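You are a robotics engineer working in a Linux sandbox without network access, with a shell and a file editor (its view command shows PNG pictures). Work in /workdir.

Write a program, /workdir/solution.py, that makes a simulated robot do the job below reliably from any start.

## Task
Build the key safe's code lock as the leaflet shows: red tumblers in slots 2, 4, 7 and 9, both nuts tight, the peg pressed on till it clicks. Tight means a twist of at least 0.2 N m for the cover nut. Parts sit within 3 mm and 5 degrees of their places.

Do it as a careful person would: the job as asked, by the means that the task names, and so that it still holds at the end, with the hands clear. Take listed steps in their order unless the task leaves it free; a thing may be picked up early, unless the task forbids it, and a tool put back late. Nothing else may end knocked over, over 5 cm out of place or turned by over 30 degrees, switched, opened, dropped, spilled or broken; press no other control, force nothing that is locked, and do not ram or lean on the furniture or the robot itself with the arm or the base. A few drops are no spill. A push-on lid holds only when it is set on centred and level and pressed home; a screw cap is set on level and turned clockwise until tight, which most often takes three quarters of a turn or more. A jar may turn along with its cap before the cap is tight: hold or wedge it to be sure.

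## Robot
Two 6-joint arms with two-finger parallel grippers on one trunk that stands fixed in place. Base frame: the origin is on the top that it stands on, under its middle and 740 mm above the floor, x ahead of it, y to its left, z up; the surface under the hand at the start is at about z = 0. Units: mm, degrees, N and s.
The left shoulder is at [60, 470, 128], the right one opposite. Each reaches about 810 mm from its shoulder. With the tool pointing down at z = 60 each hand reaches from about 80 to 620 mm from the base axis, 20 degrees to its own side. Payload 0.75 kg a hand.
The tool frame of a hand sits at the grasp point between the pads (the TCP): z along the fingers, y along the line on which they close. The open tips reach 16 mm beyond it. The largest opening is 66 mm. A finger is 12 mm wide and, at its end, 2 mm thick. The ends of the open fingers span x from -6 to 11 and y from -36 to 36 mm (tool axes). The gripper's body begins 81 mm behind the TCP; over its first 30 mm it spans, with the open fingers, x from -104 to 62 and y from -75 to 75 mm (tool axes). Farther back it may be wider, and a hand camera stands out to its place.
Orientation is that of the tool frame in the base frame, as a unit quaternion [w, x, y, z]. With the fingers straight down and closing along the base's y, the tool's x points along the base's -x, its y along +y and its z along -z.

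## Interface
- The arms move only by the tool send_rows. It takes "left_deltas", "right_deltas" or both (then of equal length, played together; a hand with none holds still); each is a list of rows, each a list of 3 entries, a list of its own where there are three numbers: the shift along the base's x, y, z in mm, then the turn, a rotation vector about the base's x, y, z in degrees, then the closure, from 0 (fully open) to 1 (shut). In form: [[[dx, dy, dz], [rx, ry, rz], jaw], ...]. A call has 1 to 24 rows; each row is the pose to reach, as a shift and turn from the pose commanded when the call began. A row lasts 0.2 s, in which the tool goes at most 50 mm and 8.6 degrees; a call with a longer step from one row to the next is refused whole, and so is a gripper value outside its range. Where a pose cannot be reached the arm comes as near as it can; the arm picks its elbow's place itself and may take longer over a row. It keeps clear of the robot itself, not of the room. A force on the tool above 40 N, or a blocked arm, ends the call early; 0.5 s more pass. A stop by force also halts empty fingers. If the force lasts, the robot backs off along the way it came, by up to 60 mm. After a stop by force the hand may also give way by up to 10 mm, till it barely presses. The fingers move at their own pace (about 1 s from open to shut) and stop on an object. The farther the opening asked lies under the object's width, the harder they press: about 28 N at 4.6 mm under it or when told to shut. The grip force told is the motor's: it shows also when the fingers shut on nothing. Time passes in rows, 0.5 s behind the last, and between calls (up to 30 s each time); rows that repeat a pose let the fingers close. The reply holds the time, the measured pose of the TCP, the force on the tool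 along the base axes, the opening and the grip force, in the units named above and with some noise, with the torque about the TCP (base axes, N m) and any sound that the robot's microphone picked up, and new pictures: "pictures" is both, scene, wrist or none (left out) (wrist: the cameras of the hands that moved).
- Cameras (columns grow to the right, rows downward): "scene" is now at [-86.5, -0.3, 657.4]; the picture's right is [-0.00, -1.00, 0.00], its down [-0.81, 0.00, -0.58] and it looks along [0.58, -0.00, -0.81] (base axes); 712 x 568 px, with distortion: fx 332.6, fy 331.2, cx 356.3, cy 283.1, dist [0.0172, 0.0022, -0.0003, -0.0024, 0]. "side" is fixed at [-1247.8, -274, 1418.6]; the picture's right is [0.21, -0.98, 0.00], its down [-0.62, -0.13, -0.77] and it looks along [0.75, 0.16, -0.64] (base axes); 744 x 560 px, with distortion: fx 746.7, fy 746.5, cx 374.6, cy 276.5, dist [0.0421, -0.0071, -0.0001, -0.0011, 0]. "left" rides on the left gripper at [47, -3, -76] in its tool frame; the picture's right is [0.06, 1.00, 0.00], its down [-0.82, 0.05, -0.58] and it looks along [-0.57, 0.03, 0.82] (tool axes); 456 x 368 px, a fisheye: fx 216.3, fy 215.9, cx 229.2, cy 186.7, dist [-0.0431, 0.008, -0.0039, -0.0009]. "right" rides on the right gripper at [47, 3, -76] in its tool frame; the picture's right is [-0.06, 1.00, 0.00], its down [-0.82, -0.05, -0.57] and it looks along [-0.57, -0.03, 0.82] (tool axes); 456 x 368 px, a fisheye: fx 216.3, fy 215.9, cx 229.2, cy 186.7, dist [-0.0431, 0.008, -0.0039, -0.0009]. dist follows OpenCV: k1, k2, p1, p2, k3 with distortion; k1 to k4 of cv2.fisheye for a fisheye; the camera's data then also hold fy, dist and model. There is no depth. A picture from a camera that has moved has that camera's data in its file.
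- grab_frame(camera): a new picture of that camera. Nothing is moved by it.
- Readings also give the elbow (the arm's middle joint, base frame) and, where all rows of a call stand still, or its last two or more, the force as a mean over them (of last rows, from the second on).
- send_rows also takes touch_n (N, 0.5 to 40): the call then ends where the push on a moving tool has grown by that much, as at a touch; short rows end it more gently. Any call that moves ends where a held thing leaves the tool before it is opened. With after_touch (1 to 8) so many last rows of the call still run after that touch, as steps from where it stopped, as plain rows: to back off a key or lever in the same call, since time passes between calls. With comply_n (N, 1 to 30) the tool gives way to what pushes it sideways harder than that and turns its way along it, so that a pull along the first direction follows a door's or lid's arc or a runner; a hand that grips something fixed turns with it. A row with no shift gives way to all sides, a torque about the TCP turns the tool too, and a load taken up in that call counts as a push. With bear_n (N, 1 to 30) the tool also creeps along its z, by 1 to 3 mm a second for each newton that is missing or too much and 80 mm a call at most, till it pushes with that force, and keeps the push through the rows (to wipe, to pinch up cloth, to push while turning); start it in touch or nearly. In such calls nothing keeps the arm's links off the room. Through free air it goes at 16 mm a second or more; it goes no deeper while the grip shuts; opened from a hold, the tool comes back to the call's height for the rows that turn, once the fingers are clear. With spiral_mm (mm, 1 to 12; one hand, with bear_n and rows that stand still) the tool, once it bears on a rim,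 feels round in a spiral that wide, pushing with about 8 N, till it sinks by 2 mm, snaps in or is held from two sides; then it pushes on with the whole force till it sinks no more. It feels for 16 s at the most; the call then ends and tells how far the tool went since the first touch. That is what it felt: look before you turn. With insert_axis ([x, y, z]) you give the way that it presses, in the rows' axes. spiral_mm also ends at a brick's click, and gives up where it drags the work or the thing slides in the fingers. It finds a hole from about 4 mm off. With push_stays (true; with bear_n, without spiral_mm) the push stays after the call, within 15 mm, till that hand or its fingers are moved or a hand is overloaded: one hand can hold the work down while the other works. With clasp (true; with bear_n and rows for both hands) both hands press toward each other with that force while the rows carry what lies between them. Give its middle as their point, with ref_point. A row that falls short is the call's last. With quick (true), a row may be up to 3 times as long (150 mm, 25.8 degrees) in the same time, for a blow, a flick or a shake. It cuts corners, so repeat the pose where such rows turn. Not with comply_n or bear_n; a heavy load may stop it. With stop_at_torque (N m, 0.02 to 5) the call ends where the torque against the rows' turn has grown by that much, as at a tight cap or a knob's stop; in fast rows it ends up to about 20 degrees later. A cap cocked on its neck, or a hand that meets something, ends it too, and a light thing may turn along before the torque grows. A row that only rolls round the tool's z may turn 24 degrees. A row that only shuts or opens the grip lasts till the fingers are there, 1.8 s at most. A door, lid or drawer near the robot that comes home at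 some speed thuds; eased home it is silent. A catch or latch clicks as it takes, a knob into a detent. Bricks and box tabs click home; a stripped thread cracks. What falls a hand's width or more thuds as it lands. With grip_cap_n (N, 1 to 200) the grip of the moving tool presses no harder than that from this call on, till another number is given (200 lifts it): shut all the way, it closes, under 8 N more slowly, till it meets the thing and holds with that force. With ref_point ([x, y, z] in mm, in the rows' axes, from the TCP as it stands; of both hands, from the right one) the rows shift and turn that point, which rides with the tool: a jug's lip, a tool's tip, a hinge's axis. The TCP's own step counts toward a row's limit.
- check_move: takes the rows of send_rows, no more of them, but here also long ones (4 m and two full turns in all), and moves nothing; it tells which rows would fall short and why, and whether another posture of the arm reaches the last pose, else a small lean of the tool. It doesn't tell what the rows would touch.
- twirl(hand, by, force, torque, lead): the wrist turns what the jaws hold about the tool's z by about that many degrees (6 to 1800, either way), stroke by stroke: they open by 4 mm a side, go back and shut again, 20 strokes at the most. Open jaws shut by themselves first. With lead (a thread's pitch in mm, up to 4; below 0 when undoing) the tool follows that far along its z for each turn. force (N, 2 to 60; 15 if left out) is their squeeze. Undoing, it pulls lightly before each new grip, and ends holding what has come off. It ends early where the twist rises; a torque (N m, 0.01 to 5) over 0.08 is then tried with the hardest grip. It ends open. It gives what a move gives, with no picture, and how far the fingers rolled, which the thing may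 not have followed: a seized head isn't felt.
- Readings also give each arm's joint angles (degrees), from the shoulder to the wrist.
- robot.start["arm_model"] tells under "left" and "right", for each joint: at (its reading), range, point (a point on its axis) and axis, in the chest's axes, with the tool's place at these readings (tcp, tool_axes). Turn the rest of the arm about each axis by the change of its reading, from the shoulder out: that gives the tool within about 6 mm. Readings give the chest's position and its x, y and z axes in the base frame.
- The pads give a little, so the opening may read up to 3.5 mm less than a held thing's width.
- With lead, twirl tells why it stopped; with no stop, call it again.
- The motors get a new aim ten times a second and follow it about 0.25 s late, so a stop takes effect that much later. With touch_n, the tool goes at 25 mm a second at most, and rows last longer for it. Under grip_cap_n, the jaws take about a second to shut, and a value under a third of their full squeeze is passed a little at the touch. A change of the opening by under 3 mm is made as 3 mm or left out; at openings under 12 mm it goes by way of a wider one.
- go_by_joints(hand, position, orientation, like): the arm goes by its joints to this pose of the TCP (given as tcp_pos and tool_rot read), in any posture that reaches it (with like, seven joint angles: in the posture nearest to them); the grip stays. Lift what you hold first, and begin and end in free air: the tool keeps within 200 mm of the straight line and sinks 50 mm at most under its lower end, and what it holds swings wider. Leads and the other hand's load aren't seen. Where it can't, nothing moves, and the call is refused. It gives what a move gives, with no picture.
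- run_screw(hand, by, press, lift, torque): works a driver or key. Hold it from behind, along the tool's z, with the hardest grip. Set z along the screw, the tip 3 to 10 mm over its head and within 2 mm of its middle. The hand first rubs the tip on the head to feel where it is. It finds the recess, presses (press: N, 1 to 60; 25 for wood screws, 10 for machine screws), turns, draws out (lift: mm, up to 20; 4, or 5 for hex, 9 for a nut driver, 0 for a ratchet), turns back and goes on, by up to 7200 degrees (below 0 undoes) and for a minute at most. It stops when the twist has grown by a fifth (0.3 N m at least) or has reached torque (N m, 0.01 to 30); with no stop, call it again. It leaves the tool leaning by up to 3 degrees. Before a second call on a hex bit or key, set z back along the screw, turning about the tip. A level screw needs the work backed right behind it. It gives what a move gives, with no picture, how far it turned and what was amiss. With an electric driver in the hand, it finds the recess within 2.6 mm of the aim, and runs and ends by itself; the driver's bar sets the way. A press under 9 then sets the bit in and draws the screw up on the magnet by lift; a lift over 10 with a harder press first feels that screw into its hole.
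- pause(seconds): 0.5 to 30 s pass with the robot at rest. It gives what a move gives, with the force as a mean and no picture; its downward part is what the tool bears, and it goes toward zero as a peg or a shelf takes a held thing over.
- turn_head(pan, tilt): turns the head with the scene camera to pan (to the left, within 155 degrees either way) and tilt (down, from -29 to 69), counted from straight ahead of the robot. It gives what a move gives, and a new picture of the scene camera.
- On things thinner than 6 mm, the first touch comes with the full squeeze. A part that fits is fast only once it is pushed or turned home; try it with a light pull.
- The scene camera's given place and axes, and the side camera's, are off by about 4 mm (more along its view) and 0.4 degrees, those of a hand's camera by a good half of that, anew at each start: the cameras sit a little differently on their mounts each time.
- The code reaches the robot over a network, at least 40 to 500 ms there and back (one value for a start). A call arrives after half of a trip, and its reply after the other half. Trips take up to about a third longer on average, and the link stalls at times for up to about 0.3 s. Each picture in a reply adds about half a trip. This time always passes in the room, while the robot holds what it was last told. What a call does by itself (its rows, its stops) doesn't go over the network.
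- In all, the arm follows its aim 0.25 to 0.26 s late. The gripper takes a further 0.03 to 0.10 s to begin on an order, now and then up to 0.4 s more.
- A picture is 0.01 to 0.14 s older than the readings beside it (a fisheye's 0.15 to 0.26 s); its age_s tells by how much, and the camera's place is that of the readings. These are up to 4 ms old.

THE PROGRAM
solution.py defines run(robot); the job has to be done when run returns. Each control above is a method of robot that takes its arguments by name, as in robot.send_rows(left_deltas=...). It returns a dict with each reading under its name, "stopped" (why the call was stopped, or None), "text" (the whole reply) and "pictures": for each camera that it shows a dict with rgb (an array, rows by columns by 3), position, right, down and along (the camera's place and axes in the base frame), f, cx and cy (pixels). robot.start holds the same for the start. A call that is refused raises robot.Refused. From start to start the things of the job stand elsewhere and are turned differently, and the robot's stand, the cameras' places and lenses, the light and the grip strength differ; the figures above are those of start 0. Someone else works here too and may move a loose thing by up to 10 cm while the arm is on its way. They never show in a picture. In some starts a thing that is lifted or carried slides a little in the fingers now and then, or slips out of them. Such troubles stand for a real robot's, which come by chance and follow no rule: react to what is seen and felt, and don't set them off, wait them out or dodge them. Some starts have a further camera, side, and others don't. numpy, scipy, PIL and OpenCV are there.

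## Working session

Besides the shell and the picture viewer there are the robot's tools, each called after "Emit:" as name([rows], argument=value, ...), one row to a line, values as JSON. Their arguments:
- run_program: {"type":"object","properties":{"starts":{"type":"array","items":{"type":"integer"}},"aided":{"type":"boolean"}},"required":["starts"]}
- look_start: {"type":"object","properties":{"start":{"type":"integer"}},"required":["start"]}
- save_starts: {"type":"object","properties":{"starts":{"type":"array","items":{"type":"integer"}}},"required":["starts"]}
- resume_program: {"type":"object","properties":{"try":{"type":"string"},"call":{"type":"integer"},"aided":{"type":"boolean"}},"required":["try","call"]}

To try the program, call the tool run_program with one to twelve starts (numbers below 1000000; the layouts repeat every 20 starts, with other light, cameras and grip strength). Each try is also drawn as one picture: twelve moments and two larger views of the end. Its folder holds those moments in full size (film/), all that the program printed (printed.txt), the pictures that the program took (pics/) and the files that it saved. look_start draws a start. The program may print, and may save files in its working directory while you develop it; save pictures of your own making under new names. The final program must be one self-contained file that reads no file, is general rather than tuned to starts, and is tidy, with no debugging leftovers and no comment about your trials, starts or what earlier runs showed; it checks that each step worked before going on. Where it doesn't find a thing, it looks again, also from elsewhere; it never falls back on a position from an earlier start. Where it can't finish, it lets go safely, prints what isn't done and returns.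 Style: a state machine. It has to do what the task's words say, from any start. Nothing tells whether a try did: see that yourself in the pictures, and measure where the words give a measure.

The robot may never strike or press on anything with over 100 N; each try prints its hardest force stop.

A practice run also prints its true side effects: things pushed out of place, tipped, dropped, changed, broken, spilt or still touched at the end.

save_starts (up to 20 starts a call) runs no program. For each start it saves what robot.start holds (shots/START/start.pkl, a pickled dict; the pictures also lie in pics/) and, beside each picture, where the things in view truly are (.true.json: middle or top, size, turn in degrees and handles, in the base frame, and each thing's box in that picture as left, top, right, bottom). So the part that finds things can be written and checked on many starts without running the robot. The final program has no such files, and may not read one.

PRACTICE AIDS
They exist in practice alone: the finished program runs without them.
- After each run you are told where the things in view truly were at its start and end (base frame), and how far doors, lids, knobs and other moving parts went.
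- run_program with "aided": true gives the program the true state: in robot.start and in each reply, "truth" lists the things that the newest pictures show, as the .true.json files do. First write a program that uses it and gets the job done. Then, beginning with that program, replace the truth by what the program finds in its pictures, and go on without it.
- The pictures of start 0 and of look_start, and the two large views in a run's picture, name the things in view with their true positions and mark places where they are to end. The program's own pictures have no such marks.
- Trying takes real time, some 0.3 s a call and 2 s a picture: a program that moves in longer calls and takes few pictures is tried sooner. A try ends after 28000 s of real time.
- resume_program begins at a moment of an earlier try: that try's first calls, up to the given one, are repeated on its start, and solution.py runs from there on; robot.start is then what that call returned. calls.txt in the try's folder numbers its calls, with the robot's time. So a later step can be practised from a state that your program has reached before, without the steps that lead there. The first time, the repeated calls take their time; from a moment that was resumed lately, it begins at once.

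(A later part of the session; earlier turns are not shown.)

```bash
cd /workdir && cat src/50_arm.py src/60_plan.py
```

```text
# ---------------------------------------------------------------- the arms

UPPER_ARM, FOREARM, WRIST_TO_TCP = np.array([59.55, 0.0, 300.0]), 300.0, 199.75
JOINT_LIMITS = np.array([[-150, -60, -72, -150, 10, -165], [150, 66, 81, 150, 120, 165]])
STIFFNESS = np.array([0.75, 4.6, 3.96, 0.18, 0.65, 0.18])  # N m per degree
DROOP = np.diag([0, 0.78, 0.62, 0.57, 0.42, 0])  # degrees per unit of gravity load
DROOP[1, 2], DROOP[1, 4], DROOP[2, 4] = 0.77, 0.2, 0.25
FULL_OPENING = 66.0
TIP, PAD = np.array([4.3, 0.0, 16.0]), np.array([3.8, 0.0, 12.5])
DOWN = turn(Y, 180)


def chain(shoulder, q):
    """The frames of upper arm, forearm, wrist and tool in the base frame."""
    q = np.moveaxis(q, -1, 0)
    upper = shift(*shoulder) @ turn(Z, q[0]) @ turn(Y, q[1])
    fore = upper @ shift(*UPPER_ARM) @ turn(Y, q[2])
    wrist = fore @ shift(FOREARM) @ turn(X, q[3]) @ turn(Y, q[4])
    return upper, fore, wrist, wrist @ turn(X, q[5]) @ shift(WRIST_TO_TCP) @ turn(Y, 90)


def inverse_chain(shoulder, tool):
    """The joint angles for tool poses in the base frame; out of reach, the elbow comes out straight."""
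    wrist = tool[..., :3, 3] - WRIST_TO_TCP * tool[..., :3, 2] - shoulder
    out, up, reach, upper = np.hypot(wrist[..., 0], wrist[..., 1]), wrist[..., 2], norm(wrist, axis=-1), norm(UPPER_ARM)
    cosine = (upper ** 2 + reach ** 2 - FOREARM ** 2) / (2 * upper * reach)
    rise = np.arctan2(up, out) + np.arccos(np.clip(cosine, -1, 1))
    waist = np.degrees(np.arctan2(wrist[..., 1], wrist[..., 0]))
    lean = np.degrees(np.arctan2(UPPER_ARM[2], UPPER_ARM[0]) - rise)
    slope = -np.degrees(np.arctan2(up - upper * np.sin(rise), out - upper * np.cos(rise)))
    m = turn(Y, -slope) @ turn(Z, -waist) @ tool @ turn(Y, -90)
    hand = np.degrees([np.arctan2(m[..., 1, 0], -m[..., 2, 0]), np.arccos(m[..., 0, 0].clip(-1, 1)),
                       np.arctan2(m[..., 0, 1], m[..., 0, 2])])
    return np.stack([waist, lean, slope - lean, *hand], -1)


def strain(q):
    """How awkward a posture is: infinite beyond the joints' ranges, high near a straight elbow or wrist."""
    within = ((q > JOINT_LIMITS[0]) & (q < JOINT_LIMITS[1])).all(-1)
    cost = (np.maximum(-45 - q[..., 2], 0) / 20) ** 2 + (np.maximum(35 - q[..., 4], 0) / 20) ** 2
    return np.where(within, cost + (q[..., 3] / 110) ** 2 + (q[..., 5] / 300) ** 2, np.inf)


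def both_fingers(points, opening):
    """Points given on the finger at +y, measured from its pad, for both fingers in the tool frame."""
    points = np.asarray(points) + (0, opening / 2, 0)
    return np.stack([points, points * (1, -1, 1)])


FINGER_EDGES = (((-0.8, 0, 15.2), (-26.4, 7.05, -55), (1, 1, 0), 0.04, 0.6, 24),
                ((9.4, 0.16, 15.2), (20.2, 24.7, -40), (0, -1, 0), 0.06, 0.6, 20),
                ((-0.8, 0, 15.2), (9.4, 0, 15.2), (0, 0, -1), 0.2, 0.8, 8))
FINGER_PIECES = (((-0.6, 0, 16), (9.3, 0, 16), (9.3, 2.4, 16), (21, 24, -40), (21, 5, -40), (-24, 6, -58),
                  (-22, 30, -58)),
                 ((27, 5, -46), (27, 30, -46), (34, 7, -58), (34, 36, -58), (30, 7, -78), (30, 60, -78),
                  (-22, 7, -78), (-22, 60, -78), (-22, 6, -55)))


def find_mount(view, opening):
    """Corrects the camera's pose in the tool frame by the outline of the open fingers."""
    rows = [(np.add(a, t * np.subtract(b, a)), unit(np.subtract(b, a)), inward)
            for a, b, inward, first, last, count in FINGER_EDGES for t in np.linspace(first, last, count)]
    points, tangents, inwards = (both_fingers(column, width).reshape(-1, 3)
                                 for column, width in zip(zip(*rows), (opening, 0, 0)))
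    light = np.sqrt(np.minimum(view.rgb.max(2), 150))
    normals = edge_normals(view, points, tangents, inwards)[1]
    shifts = grid(*[range(-8, 9)] * 3)
    pixels = view.project(points - shifts[:, None])
    contrast = sample(light, pixels - 3 * normals) - 1.5 * sample(light, pixels + 3 * normals)
    x = np.r_[shifts[contrast.mean(1).argmax()], 0, 0, 0]
    for reach in (6, 4, 2, 2):
        pixels, normals, _ = edge_normals(view, points, tangents, inwards, nudge(view.pose, x))
        found, strength = seek_edges(light if reach > 2 else view.rgb.mean(2) / 10, pixels, normals, reach)
        normals *= (strength > 0.25)[:, None]
        x = solve(lambda x: np.sum((view.project(points, nudge(view.pose, x)) - found) * normals, 1),
                  x, np.diag([0.1, 0.1, 0.1, 200, 200, 200]), reach / 4)[0]
    return nudge(view.pose, x)


class Arm:
    """One arm: learns how its true pose differs from its readings, and how its joints trail a command."""

    OFFSET, PLAY, SAG, BASE, TOOL = (slice(i, i + 6) for i in range(0, 30, 6))
    PLAY_SPREAD = np.array([0.05, 0.05, 0.06, 0.1, 0.1, 0.15])
    BOARD_CREEP = np.array([0.05, 0.05, 0, 0, 0, 0.005])

    def __init__(self, robot, side, base):
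        self.robot, self.side, self.base = robot, side, base
        self.sign = 1 if side == "left" else -1
        self.shoulder = np.array([60.0, 470.0 * self.sign, 128.0])
        self.parking = np.array([-8.0 * self.sign, -8, 10, 0, 88, -8 * self.sign])
        self.error = np.zeros(30)
        self.spread = np.diag(np.r_[0.9, 0.7, 0.8, 2.2, 2, 2, self.PLAY_SPREAD, 0, 0.3, 0.4, 0.3, 0.3, 0,
                                    4, 4, 0.5, 0.15, 0.15, 0.4, 0.4, 0.4, 0.4, 0.2, 0.2, 0.2] ** 2)
        self.trail = np.c_[np.zeros(6), [0.24, 0.55, 0.43, 0.06, 0.03, 0.3]]
        self.trail_spread = np.tile(np.diag([0.15, 0.08]) ** 2, (6, 1, 1))
        self.q, self.command, self.jaw = None, None, 0.0
        self.read(robot.start)
        view = View(self.picture)
        view.pose = inv(chain(self.shoulder, self.q)[3]) @ view.pose
        self.mount = find_mount(view, self.opening)

    def read(self, reply):
        reading = shift(*reply[self.side + "_tcp_pos"])
        reading[:3, :3] = Rotation.from_quat(np.roll(reply[self.side + "_tool_rot"], -1)).as_matrix()
        q = inverse_chain(self.shoulder, reading)
        if self.q is not None:
            keep = np.ones(30)
            keep[self.PLAY] = np.exp(-np.abs(q - self.q).mean() / 10 - 0.08)
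            self.error *= keep
            self.spread *= np.outer(keep, keep)
            self.spread[self.PLAY, self.PLAY] += np.diag((1 - keep[self.PLAY] ** 2) * self.PLAY_SPREAD ** 2)
        self.q, self.reply, self.opening = q, reply, reply[self.side + "_opening"]
        self.picture = (reply.get("pictures") or {}).get(self.side)

    def gravity_load(self, q):
        upper, fore, wrist, tool = chain(self.shoulder, q)
        load = np.zeros(np.shape(q))
        load[..., 1], load[..., 2] = -upper[..., 2, 0], fore[..., 2, 2]
        moment = np.cross(tool[..., :3, 2], [0, 0, -1])
        load[..., 3], load[..., 4] = np.sum(moment * fore[..., :3, 0], -1), np.sum(moment * wrist[..., :3, 1], -1)
        return load

    def deviation(self, q, error):
        """How far the joints truly stand from their readings."""
        return error[self.OFFSET] + error[self.PLAY] + error[self.SAG] * self.gravity_load(q)

    def frames(self, q=None, error=None):
        q, error = self.q if q is None else q, self.error if error is None else error
        base = nudge(self.base, error[self.BASE])
        *links, tool = (base @ frame for frame in chain(self.shoulder, q + self.deviation(q, error)))
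        return *links, tool @ twist(error[self.TOOL])

    def tool(self, q=None, error=None):
        return self.frames(q, error)[3]

    def joints(self, tool):
        """The readings at which the tool truly has these poses."""
        in_base = inv(nudge(self.base, self.error[self.BASE])) @ tool @ inv(twist(self.error[self.TOOL]))
        q = inverse_chain(self.shoulder, in_base)
        return q - self.deviation(q, self.error)

    def look(self, bench):
        """A picture of the hand camera; what it shows of the bench corrects the arm's model."""
        view = View(self.picture or self.robot.grab_frame(camera=self.side)["pictures"][self.side])
        self.picture = None
        for piece in FINGER_PIECES:
            for finger in both_fingers(piece, self.opening):
                between = (finger + finger[:, None]).reshape(-1, 3) / 2
                cv2.fillConvexPoly(view.clear, cv2.convexHull(view.project(between, self.mount).astype(np.int32)), 0)
        view.clear = cv2.erode(view.clear, np.ones((7, 7)), borderValue=0)
        view.pose = self.tool() @ self.mount
        jacobian = np.array([gap(view.pose, self.tool(error=self.error + step) @ self.mount)
                             for step in np.eye(30) * 0.01]).T * 100
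        self.spread[self.BASE, self.BASE] += np.diag(self.BOARD_CREEP ** 2)
        cross = self.spread @ jacobian.T
        covariance = jacobian @ cross
        information = bench.register(view, covariance, lost=np.trace(covariance[3:, 3:]) > 2)
        if information is not None:
            for _ in range(2):
                self.error += cross @ np.linalg.solve(covariance, gap(self.tool() @ self.mount, view.pose))
            self.spread -= cross @ np.linalg.solve(np.eye(6) + information @ covariance, information) @ cross.T
            self.spread = (self.spread + self.spread.T) / 2
        return add_cues(view)

    def lead(self, q, heading):
        """The command that brings the joints to q against gravity and friction."""
        return q - self.gravity_load(q) @ DROOP.T + self.trail[:, 0] + heading * self.trail[:, 1]

    def learn_trail(self, heading, travel):
        miss = self.command - self.lead(self.q, heading)
        for j in range(6):
            self.trail_spread[j, 0, 0] += 5e-5 + 2e-4 * travel[:3].mean()
            if abs(heading[j]) > 0.9 and travel[j] > 0.4:
                row = np.array([1, heading[j]])
                cross = self.trail_spread[j] @ row
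                gain = cross / (row @ cross + 0.2 ** 2)
                self.trail[j] += gain * miss[j].clip(-0.6, 0.6)
                self.trail_spread[j] -= np.outer(gain, cross)

    def take_command(self):
        """Commands the present pose outright, so that rows can count from a pose that is known."""
        command = self.lead(self.q, 0)
        pose = chain(self.shoulder, command)[3]
        self.read(self.robot.go_by_joints(
            hand=self.side, position=pose[:3, 3].tolist(), like=list(self.reply[self.side + "_joint angles"]),
            orientation=np.roll(Rotation.from_matrix(pose[:3, :3]).as_quat(), 1).tolist()))
        self.command = self.q if self.reply["stopped"] else command

    def send(self, steps, picture=False, **options):
        """Sends rows. Tells whether they ran to their end; only a stop at a torque is no setback."""
        rows = [[step[:3].tolist(), step[3:].tolist(), self.jaw] for step in steps]
        if picture:
            options["pictures"] = "wrist"
        self.read(self.robot.send_rows(**{self.side + "_deltas": rows}, **options))
        stopped = self.reply["stopped"]
        if stopped or "out of reach" in self.reply["text"]:
            self.command = None
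        if stopped and "torque" not in stopped:
            raise Setback(stopped)
        return not stopped

    def rows_for(self, start, end):
        """How many rows the even way between two sets of joint angles takes."""
        poses = chain(self.shoulder, np.linspace(start, end, 13))[3]
        turned = Rotation.from_matrix((inv(poses[:-1]) @ poses[1:])[:, :3, :3]).magnitude()
        return 12 * max(norm(np.diff(poses[:, :3, 3], axis=0), axis=1).max() / 46, np.degrees(turned.max()) / 8)

    def play(self, commands, picture=False, **options):
        if self.command is None:
            self.take_command()
        poses = [chain(self.shoulder, self.command)[3]]
        for start, end in zip([self.command, *commands], commands):
            poses.extend(chain(self.shoulder, np.linspace(start, end, int(self.rows_for(start, end)) + 2)[1:])[3])
        poses += [poses[-1]] * picture
        self.command = commands[-1]
        for first in range(0, len(poses) - 1, 24):
            steps = [gap(poses[first], pose) for pose in poses[first + 1:first + 25]]
            self.send(steps, picture and first + 25 >= len(poses), **options)

    def drive(self, path, picture=False):
        """Goes through joint targets, one to a row where they lie close. Gives the joints' last headings."""
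        path = np.atleast_2d(path)
        heading = np.tanh(np.diff(np.vstack([self.q, path]), axis=0) / 0.04)
        self.play(self.lead(path, heading), picture)
        return heading[-1]

    def move(self, path, picture=False):
        """Drives through free air and eases into the goal."""
        path, before = np.vstack([self.q, path]), self.q
        rows = self.rows_for(*path[-2:])
        easing = [path[-1] + (path[-2] - path[-1]) * left / rows for left in (0.5, 0.1) if rows > 2.5 * left]
        heading = self.drive([*path[1:-1], *easing, path[-1]], picture)
        self.learn_trail(heading, np.abs(self.q - before))

    def line(self, goal, step=12.0):
        """Joint targets along the straight line to a tool pose."""
        start = self.tool()
        way = gap(start, goal)
        count = int(max(norm(way[:3]) / step, norm(way[3:]) / 6)) + 1
        path = self.joints(np.array([nudge(start, way * (i + 1) / count) for i in range(count)]))
        if np.abs(np.diff(np.vstack([self.q, path]), axis=0)).max() > 60 or path[:, 2].min() < JOINT_LIMITS[0, 2] - 5:
            raise Setback("a pose is out of reach")
        return path

    def push(self, newtons, picture=False):
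        """Presses down on what the tool touches."""
        lever = (self.tool(self.q + np.eye(6) * 0.01)[:, 2, 3] - self.tool()[2, 3]) / np.radians(0.01) / 1000
        deflection = -newtons * lever / STIFFNESS
        self.play([self.lead(self.q, np.tanh(deflection / 0.2)) + deflection], picture)

    def roll(self, angle, pace=22.0, **options):
        """Turns the last joint alone to that angle. Tells whether it got there."""
        if self.command is None:
            self.take_command()
        way = angle - self.command[5]
        axis = np.r_[0, 0, 0, chain(self.shoulder, self.command)[3][:3, 2]]
        self.command = np.r_[self.command[:5], angle]
        return self.send(np.linspace(0, way, int(abs(way) / pace) + 2)[1:, None] * axis, **options)

    def set_opening(self, opening):
        """The opening for the rows to come."""
        self.jaw = float(np.clip(1 - opening / FULL_OPENING, 0, 1))

    def grip(self, opening, picture=False):
        self.set_opening(opening)
        self.send(np.zeros((1 + picture, 6)), picture)


# ---------------------------------------------------------------- room to move

FINGER_BALLS = np.array([(x, y, 16 - depth, 0) for depth in (0, 3, 7, 12, 18, 25, 33, 42, 52)
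                         for x in np.linspace(-0.8 - 0.37 * depth, 9.4 + 0.21 * depth, 3 + depth // 18)
                         for y in (0.06 * depth, 2.5 + 0.44 * depth)]
                        + [(x, y, z, 16) for x in (-9, 18) for y, z in ((20, -55), (20, -72), (45, -80))])
HAND_BALLS = np.vstack([grid((-9, 19), np.linspace(-60, 60, 6), [-97], [20]), grid((-45, -80), [0], [-105], [30]),
                        grid([0], [0], (-135, -170, -200), [40]), (48, 0, -84, 22)])
FOREARM_BALLS = grid(np.linspace(0, 300, 7), [0], [0], [34])
SHOULDER_BALL = np.array([[0, 0, 300, 27.0]])
LEAFLET_FOOT, LEAFLET_LEAN = 228.0, 28.0
LOOSE_LAYER = block((0, 0), 2000, 2000, 45, -200)


def furniture(base, leaflet_foot=LEAFLET_FOOT):
    """The leaflet behind the board, and the robot's mast, its shoulders and the walls beside them."""
    leaflet = Box(shift(leaflet_foot) @ turn(Y, LEAFLET_LEAN) @ shift(80, 0, 170), np.array([80, 345, 170]))
    fixed = [block((0, 0), 50, 50, 30), block((0, 0), 26, 26, 700)]
    for side in (1, -1):
        fixed += [block((60, 470 * side), 95, 95, 25), block((60, 470 * side), 62, 62, 190),
                  block((0, 785 * side), 2000, 200, 2000)]
    return [leaflet, *moved(base, fixed)]


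def clearances(arm, q, opening, boxes, load=None):
    """For each posture, how near the arm and the points of its load come to each box."""
    upper, fore, _, tool = arm.frames(np.atleast_2d(q))
    fingers = [np.c_[finger, FINGER_BALLS[:, 3]] for finger in both_fingers(FINGER_BALLS[:, :3], opening)]
    hand = np.vstack([*fingers, HAND_BALLS] + ([] if load is None else [np.c_[load, np.zeros(len(load))]]))
    links = ((tool, hand), (fore, FOREARM_BALLS), (upper, SHOULDER_BALL))
    centres = np.concatenate([carry(frame, balls[:, :3]) for frame, balls in links], 1)
    radii = np.concatenate([balls[:, 3] for _, balls in links])
    low = centres[..., 2].min(0) - radii < 130
    result = np.full((len(centres), len(boxes)), 30.0)
    for i, box in enumerate(boxes):
        chosen = low | (box.half[2] > 50)
        if chosen.any():
            away = distances([box], centres[:, chosen].reshape(-1, 3)).reshape(len(centres), -1) - radii[chosen]
            result[:, i] = away.min(1)
    return result


def route(arm, goal, boxes, load=None):
    """Joint targets that lead to the goal and keep clear of the boxes."""
    boxes = boxes + [LOOSE_LAYER]
    opening = max(arm.opening, FULL_OPENING * (1 - arm.jaw))
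    wanted = np.minimum(clearances(arm, [arm.q, goal], opening, boxes, load).min(0) - 1.5, 14)

    def raised(q, height):
        return arm.joints(shift(0, 0, height) @ arm.tool(q)).clip(*JOINT_LIMITS)

    def hub(y):
        return np.r_[arm.joints(shift(30, arm.sign * y, 190) @ DOWN)[:5], (arm.q[5] + goal[5]) / 2].clip(*JOINT_LIMITS)

    heights = sorted(itertools.product((0, 40, 90), repeat=2), key=sum)
    ways = [([raised(arm.q, a)] if a else []) + middle + ([raised(goal, b)] if b else []) + [goal]
            for middle in ([], [hub(140)], [hub(280)]) for a, b in heights]
    spare = []
    for way in ways:
        postures = np.vstack([np.linspace(a, b, int(3 * arm.rows_for(a, b)) + 3) for a, b in zip([arm.q] + way, way)])
        spare.append((clearances(arm, postures, opening, boxes, load) - wanted).min())
        if spare[-1] >= 0:
            return way
    if max(spare) < -8:
        raise Setback("no free way for the arm")
    return ways[np.argmax(spare)]


def best_posture(arm, tools, costs, opening, boxes, margin):
    """The joint angles of the cheapest of these tool poses that is in reach and has room, or None."""
    q = arm.joints(tools)
    costs = costs + strain(q) + np.abs(q - arm.q)[:, 3:].sum(1) / 200
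    order = np.argsort(costs)[:np.isfinite(costs).sum()]
    for first in range(0, len(order), 40):
        batch = order[first:first + 40]
        free = clearances(arm, q[batch], opening, boxes).min(1) > margin
        if free.any():
            return q[batch[free.argmax()]]
    return None


def leaning_tools(tilts):
    """Tool turns that point down, or off that by the given angles toward all sides, with any roll."""
    side, tilt, roll = np.array([row for row in grid(range(0, 360, 30), tilts, range(0, 360, 30))
                                 if row[1] or not row[0]]).T
    return turn(Z, side) @ turn(Y, tilt) @ turn(Z, roll) @ DOWN


def viewpoint(arm, point, distance, boxes, earlier):
    """A posture from which the hand camera sees the point, and from another side than in the earlier views."""
    tools = shift(*point) @ leaning_tools((0, 15, 30, 45)) @ shift(6, 0, -distance)
    eyes = (tools @ arm.mount)[:, :3, 3]
    others = [box for box, away in zip(boxes, distances(boxes, point)[:, 0]) if away > 3]
    costs = (angle_between(eyes - point, [0, 0, 1]) / 15 - 2) ** 2 / 2
    costs += 3 * hidden(eyes, point[None], others, 2)
    for view in earlier:
        costs += (np.maximum(42 - angle_between(eyes - point, view.pose[:3, 3] - point), 0) / 10) ** 2
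    return best_posture(arm, tools, costs, FULL_OPENING, boxes, 14)


# ---------------------------------------------------------------- how to take a part and where to put it

PAD_POINTS = grid(np.linspace(-0.5, 9, 5), [0], (9, 11, 13, 15))
BACK_OFF = 32.0
SPOTS = grid((-85, 95, 125, 155), range(-300, 301, 40), [MAT_TOP + 15])


@dataclass(eq=False)
class Transfer:
    """One pick and place. grasp is the tool's pose in the part's frame, goal the part's pose at the end."""
    arm: Arm
    part: Part
    grasp: np.ndarray
    width: float
    opening: float
    cost: float
    goal: np.ndarray = None
    to_seat: bool = False


def backed_off(tools, distance=BACK_OFF):
    """Tool poses moved up, within the plane of the pads."""
    across = tools[..., :3, 1]
    up = unit((0, 0, 1) - across * across[..., 2:])
    return shift(*np.moveaxis(up * distance, -1, 0)) @ tools


def room_along(arm, tools, opening, boxes):
    """The room at the tool poses and above them. The ground may come nearer than other things."""
    q = arm.joints(np.concatenate([backed_off(tools, height) for height in (0, 14, BACK_OFF)]))
    room = clearances(arm, q, opening, boxes)
    room[:, [box in BOARD_BOXES[:2] for box in boxes]] += 1.5
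    return room.min(1).reshape(3, -1).min(0)


def strain_along(arm, tools):
    low, high = arm.joints(tools), arm.joints(backed_off(tools, BACK_OFF + 8))
    return np.where(np.abs(high - low).max(-1) < 45, np.maximum(strain(low), strain(high)), np.inf)


def picks(arm, part, boxes, margin):
    """The ways in which the arm can take the part where it lies."""
    found = []
    for pinch in part.kind.pinches:
        slope = abs((part.pose @ pinch.frame)[2, 1])
        if slope > (0.3 if part.kind.round else 0.72):
            continue
        x, z, pitch = np.array([(*spot, pitch) for spot in pinch.spots for pitch in range(0, 360, 10)]).T
        on_face = shift(x, 0, z) @ turn(Y, pitch)
        on_face = np.vstack([on_face, on_face @ turn(Z, 180)]) @ shift(*-PAD)
        touching = (np.abs(carry(on_face, PAD_POINTS)[..., ::2]) < pinch.face).all(-1).mean(-1)
        grasps = pinch.frame @ on_face
        tools = part.pose @ grasps
        costs = strain_along(arm, tools) + (tilt_of(tools) / 60) ** 2 + pinch.cost + 5 * slope ** 2
        costs += 4 * (1 - touching) ** 2 + np.abs(np.tile(x, 2)) / 20
        chosen = np.flatnonzero(np.isfinite(costs) & (tools[:, 2, 2] < -0.45) & (touching > 0.4))
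        for slack, extra in ((14, 0), (7, 1)):
            if len(chosen):
                room = room_along(arm, tools[chosen], pinch.width + slack, boxes)
                tight = 0.4 * np.maximum(5 - room, 0) + extra
                found += [Transfer(arm, part, grasps[i], pinch.width, pinch.width + slack, costs[i] + cost)
                          for i, cost in zip(chosen[room > margin], tight[room > margin])]
                chosen = chosen[room < 3]
    return sorted(found, key=lambda pick: pick.cost)


def complete(options, goals, goal_costs, boxes, tilt_weight):
    """The cheapest of one arm's picks, with the one of the goals that it can be brought to; or None."""
    if not options or not len(goals):
        return None
    grasps = np.array([pick.grasp for pick in options])
    goal_of, pick_of = np.nonzero((goals[:, 2, :3] @ grasps[:, :3, 2].T < -0.3)
                                  & (np.abs(goals[:, 2, :3] @ grasps[:, :3, 1].T) < 0.1))
    tools = goals[goal_of] @ grasps[pick_of]
    costs = np.array([pick.cost for pick in options])[pick_of] + goal_costs[goal_of]
    costs += tilt_weight * (tilt_of(tools) / 45) ** 2 + strain_along(options[0].arm, tools)
    order = np.argsort(costs)[:np.isfinite(costs).sum()]
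    misses = np.zeros(len(options))
    for i in order:
        pick = options[pick_of[i]]
        if misses[pick_of[i]] < 6 and misses.sum() < 600:
            if room_along(pick.arm, tools[i][None], pick.width + 8, boxes)[0] > 2.5:
                return replace(pick, goal=goals[goal_of[i]], cost=costs[i])
            misses[pick_of[i]] += 1
    return None


def spots_for(part, rests, boxes):
    """Poses in which the part can be set down on a free piece of the mat, and what each costs."""
    room = distances([box for box in boxes if box not in BOARD_BOXES[:2]], SPOTS).min(0)
    goals, costs = [], []
    for rest in rests:
        spare = room - norm(carry(rest, part.kind.corners)[:, :2], axis=1).max()
        cost = (np.maximum(45 - spare, 0) / 20) ** 2 + np.abs(np.abs(SPOTS[:, 1]) - 60) / 200
        cost[(spare < 14) | (norm(SPOTS - part.centre, axis=1) < 30)] = np.inf
        turns = [turn(Z, yaw) @ rest @ symmetry for yaw in range(0, 360, 30) for symmetry in part.kind.symmetries]
        turns = np.unique(np.round(turns, 9) + 0.0, axis=0)
        for i in np.argsort(cost)[:min(8, np.isfinite(cost).sum())]:
            goals += list(rested(part.kind, rest, SPOTS[i], MAT_TOP) @ inv(rest) @ turns)
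            costs += [cost[i]] * len(turns)
    return np.array(goals), np.array(costs)


def plan_transfer(arms, part, seat, boxes, margin):
    """Takes the part to its seat if that can be done; else to a free spot, as near to upright as can be."""
    options = [picks(arm, part, boxes, margin) for arm in arms]

    def cheapest(goals, costs, tilt_weight):
        plans = [complete(ways, goals, costs, boxes, tilt_weight) for ways in options]
        return min(filter(None, plans), key=lambda plan: plan.cost, default=None)

    if not any(options):
        return None
    if seat is not None:
        plan = cheapest(seat @ part.kind.symmetries, np.zeros(len(part.kind.symmetries)), 1.5)
        if plan:
            return replace(plan, to_seat=True)
    for rests in part.kind.rests:
        plan = cheapest(*spots_for(part, rests, boxes), 0.7)
        if plan:
            return plan
    return None
```

```bash
cd /workdir && cat dev/lib.py dev/rec.py dev/t_scene.py dev/t_plan.py
```

```text
import sys,pickle,json,glob,re;sys.path.insert(0,'.');from mont import mont
for f in sorted(glob.glob('src/[1-8]*.py')): exec(compile(open(f).read(),f,'exec'))
exec(open('dev/rec.py').read())
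NAMES={'lock slide':SLIDE,'return spring':SPRING,'plain tumbler':BLUE,'code tumbler':RED,'lock cover':COVER,'cover nut':NUT,'key peg':PEG}
TR=[]
for l in open('tmp/truth.txt'):
    if l.startswith('=='): TR.append([])
    else: m=re.match(r'\s*(\w+ \w+)\s+(\[.*?\])',l);TR[-1].append((NAMES[m[1]],np.array(eval(m[2]))))
def X0(s): s%=20;return 205 if s in(4,10,18) else 305 if s in(7,11,15,16) else 255
def pics(L): return [(i,c,p) for i,(n,k,o) in enumerate(L) if n!='note' and isinstance(o,dict) for c,p in (o.get('pictures') or {}).items()]
import pickle, time, traceback
np.set_printoptions(precision=2,suppress=True,linewidth=200)
class Rec:
    def __init__(s,r): s.r=r;s.start=r.start;s.Refused=r.Refused;s.f=open('log.pkl','wb');s.n=0;s.begin()
    def begin(s):
        if len(s.start.get('pictures') or {})<3:
            pics={}
            for c in('scene','left','right'): o=s.r.grab_frame(camera=c);pics.update(o['pictures']);s.n+=1
            s.start={**s.r.pause(seconds=0.5),'pictures':pics};s.n+=1
        s.dump('start',{},s.start)
    def dump(s,*a): pickle.dump(a,s.f);s.f.flush()
    def note(s,tag,**k): s.dump('note',tag,k)
    def __getattr__(s,n):
        def f(**k):
            s.n+=1
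            try: o=getattr(s.r,n)(**k)
            except s.Refused as e: s.dump(n,k,str(e));raise
            s.dump(n,k,o);return o
        return f
def extra(o):
    return ' | '.join(l for l in o['text'].split('\n') if not l.startswith(('clock','left_','right_','chest','head pan','left joints allow','right joints allow','stops so far','hardest press')))
def load(d):
    out=[];f=open(d+'/log.pkl','rb')
    while 1:
        try: out.append(pickle.load(f))
        except EOFError: return out
exec(open('dev/lib.py').read())
for s in range(20):
    o=pickle.load(open(f'shots/{s}/start.pkl','rb'));t=time.time()
    B=Bench();v=View(o['pictures']['scene']);b=B.find_base(v);add_cues(v);x0=X0(s)
    def within(p):
        q=carry(inv(b),p);return (p[:,0]<235)&(q[:,0]>30)&(np.abs(p[:,1])<480)&(np.hypot(q[:,0],q[:,1])>55)&(np.hypot(q[:,0]-60,np.abs(q[:,1])-470)>115)
    find_parts(B,[v],within,KINDS);out=[];es=[];ps=B.parts
    for k,c in TR[s]:
        c=c-[x0,0,0];m=[p for p in ps if p.kind.colour==k.colour and norm((p.centre-c)[:2])<15]
        if m: m=min(m,key=lambda p:norm(p.centre-c));ps.remove(m);es.append(norm((m.centre-c)[:2]));out+=[f'(spring {m.score:.2f})']*(k is SPRING)
        else: out.append(f'MISS {k.name} {c}')
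    print(s,round(time.time()-t,1),np.median(es).round(1),max(es).round(1),*out,'| extra',*[f'{p.kind.name}{p.centre[:2].astype(int)} {p.score:.2f}' for p in ps if not(p.kind is SPRING and p.centre[0]<-85)],sum(p.kind is SPRING and p.centre[0]<-85 for p in ps))
exec(open('dev/lib.py').read())
def bench_of(s):
    o=pickle.load(open(f'shots/{s}/start.pkl','rb'))
    B=Bench();v=View(o['pictures']['scene']);b=B.find_base(v);add_cues(v);x0=X0(s)
    T=[t for f in glob.glob(f'shots/{s}/pics/*.true.json') for t in json.load(open(f))] 
    return o,B,v,b,x0
for s in map(int,sys.argv[1:]):
    o,B,v,b,x0=bench_of(s)
    lines=open('tmp/truth.txt').read().split('== start')[s+1].split('\n')[1:]
    for (k,c),l in zip(TR[s],lines):
        c=c-[x0,0,0];yaw,tilt=map(float,re.search(r'\] \[.*?\] (\S+) (\S+)',l).groups())
        if tilt==0: P=shift(*c)@turn(Z,yaw+90*(k in(RED,BLUE,COVER)))
        elif k is NUT: P=shift(*c)@turn(Z,90*(s==18))@turn(X,tilt)
        else: P=match(B,[v],[v.votes[k.colour]],k,c,False)[0].pose;P[:2,3]=c[:2];P[2,3]=c[2] if tilt_of(P)>45 else P[2,3]
        B.parts.append(Part(k,P))
    class F: start=o
    arms=[Arm(F,h,b) for h in('left','right')];out=[];t=time.time()
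    for p in B.parts:
        seat={RED:shift(*SLOTS[4],41),BLUE:shift(*SLOTS[5],41),SLIDE:shift(*CHANNEL,39)@turn(Z,90),SPRING:shift(*POCKET,40),COVER:shift(0,0,67),NUT:shift(0,83*np.sign(p.centre[1]+150),70),PEG:shift(0,0,88)}[p.kind]
        bx=B.boxes(p)+furniture(b,max(228,(carry(p.pose,p.kind.corners)@[1,0,-.53]).max()))+(moved(shift(0,0,67),COVER.boxes) if p.kind in(NUT,PEG) else [])
        pl=plan_transfer(arms,p,seat,bx,2.5)
        if pl is None: out.append(f'NONE {p.kind.name}{p.centre.round()}')
        elif not pl.to_seat or pl.cost>3: out.append(f'{p.kind.name[:5]}{p.centre.astype(int)} {pl.arm.side[0]} {"seat" if pl.to_seat else "STAGE"} c{pl.cost:.1f} t{tilt_of(p.pose@pl.grasp):.0f}/{tilt_of(pl.goal@pl.grasp):.0f};')
    print(s,round(time.time()-t),*out)
```

View /workdir/start0/pics/000_scene.png

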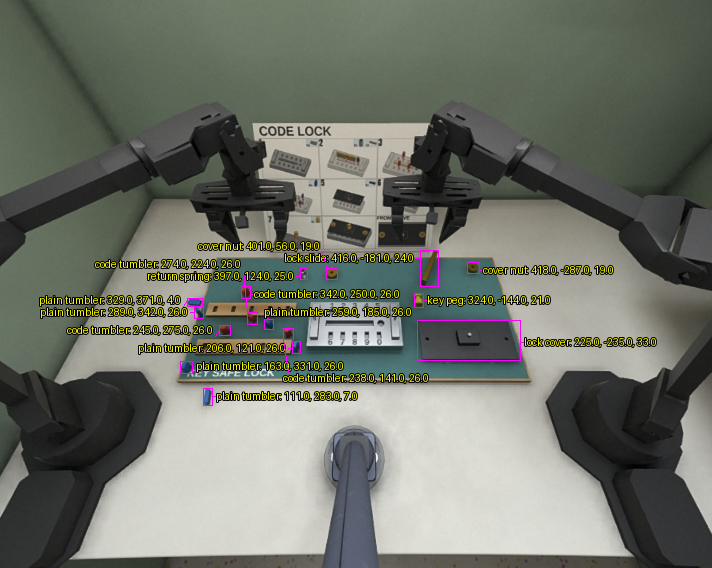

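```bash
cd /workdir && cat dev/e7.py | head -150; echo ------; cat dev/e9.py
```

```text
def inspect(a,p,kind,boxes):
    vs=[]
    for yaw,tilt in((0,15),(60,-25)):
        a.move(a.joints(shift(*p)@turn(Z,yaw*a.sign)@DOWN@turn(Y,tilt)@shift(0,0,-75)),picture=True);v=a.look(boxes);add_cues(v);vs.append(v)
    ps=find_parts(vs,lambda x:norm(x[:,:2]-p[:2],axis=1)<100,[],boxes);ps=[x for x in ps if x.kind is kind]
    print([(x.kind.name,x.centre,x.pose[:3,2],round(x.score,2)) for x in ps]);return max(ps,key=lambda x:x.score)
def go(robot):
    o=robot.send_rows(right_deltas=[[[0,0,40],[0,0,0],0],[[0,0,80],[0,0,0],0],[[0,0,80],[0,0,0],0]],pictures='both');robot.start={**o,'pictures':{**robot.start['pictures'],**o['pictures']}}
    L,R=setup(robot);a=R
    p=inspect(a,np.array([69,-146,21]),PEG,FIXTURES+CV)
    u=p.pose[:3,2];P=shift(*p.centre)@turn(Z,np.degrees(np.arctan2(u[1],u[0])))@turn(Y,94)
    c=[]
    for s in(0,180):
      for lean in(35,):
        G=shift(0,0,-6)@turn(Y,lean-94)@turn(Z,s)@DOWN@shift(-4,0,-12)
        for e in range(0,360,20):
            Q=shift(110,-200,26)@turn(Z,e)
            if all(ok(a,shift(0,0,h)@x@G) for x in(P,Q) for h in(0,100)): c.append((norm(a.joints(P@G)-a.joints(Q@G)),s,e,G,Q))
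    c=min(c,key=lambda c:c[0]+1000*(c[1]==180));print(c[:3]);G,Q=c[3:]
    H=pick(a,P,G,18,'key peg');place(a,H,Q,10,18,'key peg')
    t=near(a,'key peg',Q[:3,3]);p=inspect(a,np.array(t[0]),PEG,FIXTURES+CV);print('n',robot.n)
    P=shift(*p.centre)
    G,Q=choose(a,P,shift(0,0,80+13-6),range(0,360,30),-8,ends=range(0,360,30));H=pick(a,P,G,18,'key peg');place(a,H,Q,12,18,'key peg',False)
    for k in range(1,9):
        a.move(a.joints(shift(0,0,-2*k)@Q@inv(H)),picture=True);st(a,'press','key peg',Q[:3,3])
        if 'click' in a.reply['text']: break
    a.move(a.joints(shift(0,0,.3)@a.tool()));let_go(a,18,'key peg',Q)
------
K=np.array([.75,4.6,3.96,.18,.65,.18])
def pecks(a,T,n,sd):
    rng=np.random.default_rng(1);out=[]
    for k in range(n):
        o=rng.normal(size=2)*sd
        a.drive(a.joints(shift(*o,3)@T));e0=gap(T,a.tool())
        a.drive(a.joints(shift(*o,-4)@T));e=gap(T,a.tool());out.append(np.r_[o,e0[:3],e[:3],a.reply[a.side+'_contact_force'][2]])
    out=np.array(out);a.robot.note('pecks',out=out);print(out[out[:,7].argsort()][:,[0,1,5,6,7,8]].round(1).tolist());return out
def go(robot):
    o=robot.send_rows(right_deltas=[[[0,0,40],[0,0,0],0],[[0,0,80],[0,0,0],0],[[0,0,80],[0,0,0],0]],pictures='both');robot.start={**o,'pictures':{**robot.start['pictures'],**o['pictures']}}
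    L,R=setup(robot);a=R
    P=shift(110.4,-200.3,25)
    G,Q=choose(a,P,shift(0,0,80+13),range(0,360,30),-8,ends=range(0,360,30));H=pick(a,P,G,18,'key peg');place(a,H,shift(0,0,5)@Q,8,18,'key peg',False)
    T=Q@inv(H);out=pecks(a,T,24,.5);c=out[out[:,7].argmin(),5:7]
    for k in range(10):
        a.drive(a.joints(shift(*c,3)@T));a.drive(a.joints(shift(*c,-4)@T))
        if gap(T,a.tool())[2]<-1.8: break
    st(a,'in','key peg',Q[:3,3])
    for f in range(4,40,3):
        T=a.tool();J=np.array([gap(T,a.tool(a.q+s)) for s in np.eye(6)*.01]).T*100
        a.drive(a.q+J[2]*-f*.0573/K,picture=True);st(a,'press %d'%f,'key peg',Q[:3,3])
        if 'click' in a.reply['text']: break
    a.move(a.joints(shift(0,0,.3)@a.tool()));let_go(a,18,'key peg',Q)
```

```bash
cd /workdir && cat dev/e8.py; echo -----; cat dev/e6.py; echo ----; cat dev/e5.py; sed -n 1,22p tmp/truth.txt; cat mont.py
```

```text
def exact(a,c):
    pose=chain(a.shoulder,c)[3];s=-a.sign
    a.read(a.robot.go_by_joints(hand=a.side,position=pose[:3,3].tolist(),like=[float(x) for x in(s*c[0],c[1],0,c[2]+90,s*c[3],c[4],s*c[5])],orientation=np.roll(Rotation.from_matrix(pose[:3,:3]).as_quat(),1).tolist()));a.command=c
def go(robot):
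    L,R=setup(robot);a=R
    a.move(a.joints(shift(0,-50,170)@DOWN));a.move(a.joints(shift(0,0,120)@DOWN));a.hop(a.q)
    c0=a.command.copy()
    for k in range(6): exact(a,c0);robot.note('hold',j=-1,c=c0,q=a.q,A=a.reply['right_joint angles'],f=a.reply['right_contact_force'],m=a.reply['right_moment'])
    for j in range(6):
        amp=[.7,1.2,1.2,.8,.8,.8][j]
        for t in np.r_[np.arange(1,8),np.arange(6,-8,-1),np.arange(-6,2)]/7:
            c=c0+np.eye(6)[j]*amp*t;exact(a,c);robot.note('ramp',j=j,c=c,q=a.q,A=a.reply['right_joint angles'],f=a.reply['right_contact_force'],m=a.reply['right_moment'])
-----
def go(robot):
    o=robot.send_rows(right_deltas=[[[0,0,40],[0,0,0],0],[[0,0,80],[0,0,0],0],[[0,0,120],[0,0,0],0],[[0,0,120],[0,0,0],0]],pictures='both');robot.start={**o,'pictures':{**robot.start['pictures'],**o['pictures']}}
    import os;print(os.getcwd(),os.path.exists('/workdir/runs/016_start0/log.pkl'))
    L,R=setup(robot)
    a=R;p=np.array([0,-83,64.5]);T=shift(0,-83,64.5-3+16)@DOWN
    q=a.joints(shift(0,0,60)@T);q[5]=-150;a.move(q,opening=40,picture=True);a.look(FIXTURES+CV)
    for h in(20,0):
        q=a.joints(shift(0,0,h)@T);q[5]=-150;a.move(q,picture=True);st(a,'down','cover nut',p)
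    T=shift(25,80,57)@turn(Z,-90)@DOWN@turn(Y,-25)@shift(*-TIP)
    L.move(L.joints(shift(0,0,60)@T),opening=0,picture=True);L.look(FIXTURES+CV);L.move(L.line(shift(0,0,3)@T));
    L.move(L.line(shift(0,0,-8)@T,3),picture=True);st(L,'hold','cover nut',p)
    jaw(a,0);c=-150;out=[]
    for k in range(70):
        c+=40 if c<0 else 5 if c<60 else 2
        roll(a,c);m=a.reply['right_moment'][2];out.append((c,round(a.q[5],1),m))
        if extra(a.reply): print(extra(a.reply))
        if m>0.75 or c>160: break
    print(' '.join('%d:%.1f:%.2f'%o for o in out));st(a,'end','cover nut',p);jaw(a,36);st(a,'open','cover nut',p)
----
def roll(a,to,step=22,**k):
    n=int(abs(to-a.command[5])/step)+1
    axis=chain(a.shoulder,a.command)[3][:3,2]
    d=to-a.command[5]
    rows=[[[0,0,0],(axis*d*(i+1)/n).tolist(),a.jaw] for i in range(n)]
    a.read(a.robot.send_rows(**{a.side+'_deltas':rows},**k))
    a.command=a.q if a.reply['stopped'] else a.command+[0,0,0,0,0,d]
def jaw(a,w):
    a.jaw=1-w/66;a.read(a.robot.send_rows(**{a.side+'_deltas':[[[0,0,0],[0,0,0],a.jaw]]}))
def go(robot):
    o=robot.send_rows(right_deltas=[[[0,0,40],[0,0,0],0],[[0,0,80],[0,0,0],0],[[0,0,80],[0,0,0],0]],pictures='both');robot.start={**o,'pictures':{**robot.start['pictures'],**o['pictures']}}
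    L,R=setup(robot)
    for a,P,stud in((R,shift(163,-287,18.5),STUDS[1]),):
        G,Q=choose(a,P,shift(*stud,70+6.5-8),range(0,360,30),-3.5,ends=range(0,360,30));G=G@shift(TIP[0]);H=pick(a,P,G,26,'cover nut');place(a,H,Q,14,26,'cover nut',False)
        for k in range(10):
            roll(a,150,stop_at_torque=0.35,pictures='wrist');print(a.reply['stopped']);st(a,'roll','cover nut',Q[:3,3])
            jaw(a,36);roll(a,-150);jaw(a,0)
== start 0 [-86.5, -0.3, 657.4] 332.6 [0.5825, -0.0023, -0.8128]
    lock slide      [416.0, -181.0, 24.0] [100.0, 12.0, 24.0] -24.0 0 [12.0, 36.0] {}
    return spring   [397.0, 124.0, 25.0] [14.0, 14.0, 26.0] 28.0 0 [12.0, 38.0] {}
    plain tumbler   [329.0, 371.0, 4.0] [8.0, 14.0, 28.0] 177.0 90 [0.0, 8.0] {}
    code tumbler    [342.0, 250.0, 26.0] [8.0, 14.0, 28.0] 65.0 0 [12.0, 40.0] {}
    plain tumbler   [163.0, 331.0, 26.0] [8.0, 14.0, 28.0] -99.0 0 [12.0, 40.0] {}
    code tumbler    [245.0, 275.0, 26.0] [8.0, 14.0, 28.0] -170.0 0 [12.0, 40.0] {}
    plain tumbler   [259.0, 185.0, 26.0] [8.0, 14.0, 28.0] -20.0 0 [12.0, 40.0] {}
    plain tumbler   [206.0, 121.0, 26.0] [8.0, 14.0, 28.0] -105.0 0 [12.0, 40.0] {}
    code tumbler    [274.0, 224.0, 26.0] [8.0, 14.0, 28.0] 156.0 0 [12.0, 40.0] {}
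    plain tumbler   [111.0, 283.0, 7.0] [8.0, 14.0, 28.0] 96.0 90 [0.0, 14.0] {}
    code tumbler    [238.0, 141.0, 26.0] [8.0, 14.0, 28.0] -153.0 0 [12.0, 40.0] {}
    plain tumbler   [289.0, 342.0, 26.0] [8.0, 14.0, 28.0] 131.0 0 [12.0, 40.0] {}
    lock cover      [225.0, -235.0, 33.0] [196.0, 90.0, 26.0] -90.0 0 [20.0, 46.0] {}
    cover nut       [401.0, 56.0, 19.0] [26.0, 26.0, 13.0] -105.0 0 [12.0, 25.0] {}
    cover nut       [418.0, -287.0, 19.0] [26.0, 26.0, 13.0] 5.0 0 [12.0, 25.0] {}
    key peg         [324.0, -144.0, 21.0] [18.0, 18.0, 26.0] -3.0 94 [11.0, 31.0] {}
== start 1 [-85.9, 11.9, 659.3] 291.2 [0.5963, 0.0963, -0.797]
    lock slide      [382.0, 150.0, 24.0] [100.0, 12.0, 24.0] 126.0 0 [12.0, 36.0] {}
    return spring   [340.0, -45.0, 25.0] [14.0, 14.0, 26.0] 21.0 0 [12.0, 38.0] {}
    plain tumbler   [288.0, 382.0, 4.0] [8.0, 14.0, 28.0] -82.0 90 [0.0, 8.0] {}
    code tumbler    [423.0, 257.0, 26.0] [8.0, 14.0, 28.0] 51.0 0 [12.0, 40.0] {}
import sys,cv2,numpy as np
def mont(files,out,cols=3,scale=1.0,crop=None,labels=None):
    ims=[]
    for i,f in enumerate(files):
        im=cv2.imread(f) if isinstance(f,str) else f
        if crop: im=im[crop[1]:crop[3],crop[0]:crop[2]]
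        im=cv2.resize(im,None,fx=scale,fy=scale,interpolation=cv2.INTER_CUBIC if scale>=1 else cv2.INTER_AREA)
        lab=labels[i] if labels else (f.split('/')[-1][:-4] if isinstance(f,str) else str(i))
        cv2.putText(im,str(lab),(3,14),0,0.5,(0,255,255),1)
        ims.append(im)
    h=max(i.shape[0] for i in ims);w=max(i.shape[1] for i in ims)
    ims=[np.pad(i,((0,h-i.shape[0]),(0,w-i.shape[1]),(0,0))) for i in ims]
    cols=min(cols,len(ims))
    while len(ims)%cols: ims.append(np.zeros_like(ims[0]))
    cv2.imwrite(out,np.vstack([np.hstack(ims[i:i+cols]) for i in range(0,len(ims),cols)]))
if __name__=='__main__':
    mont(sys.argv[4:],sys.argv[1],int(sys.argv[2]),float(sys.argv[3]))
```

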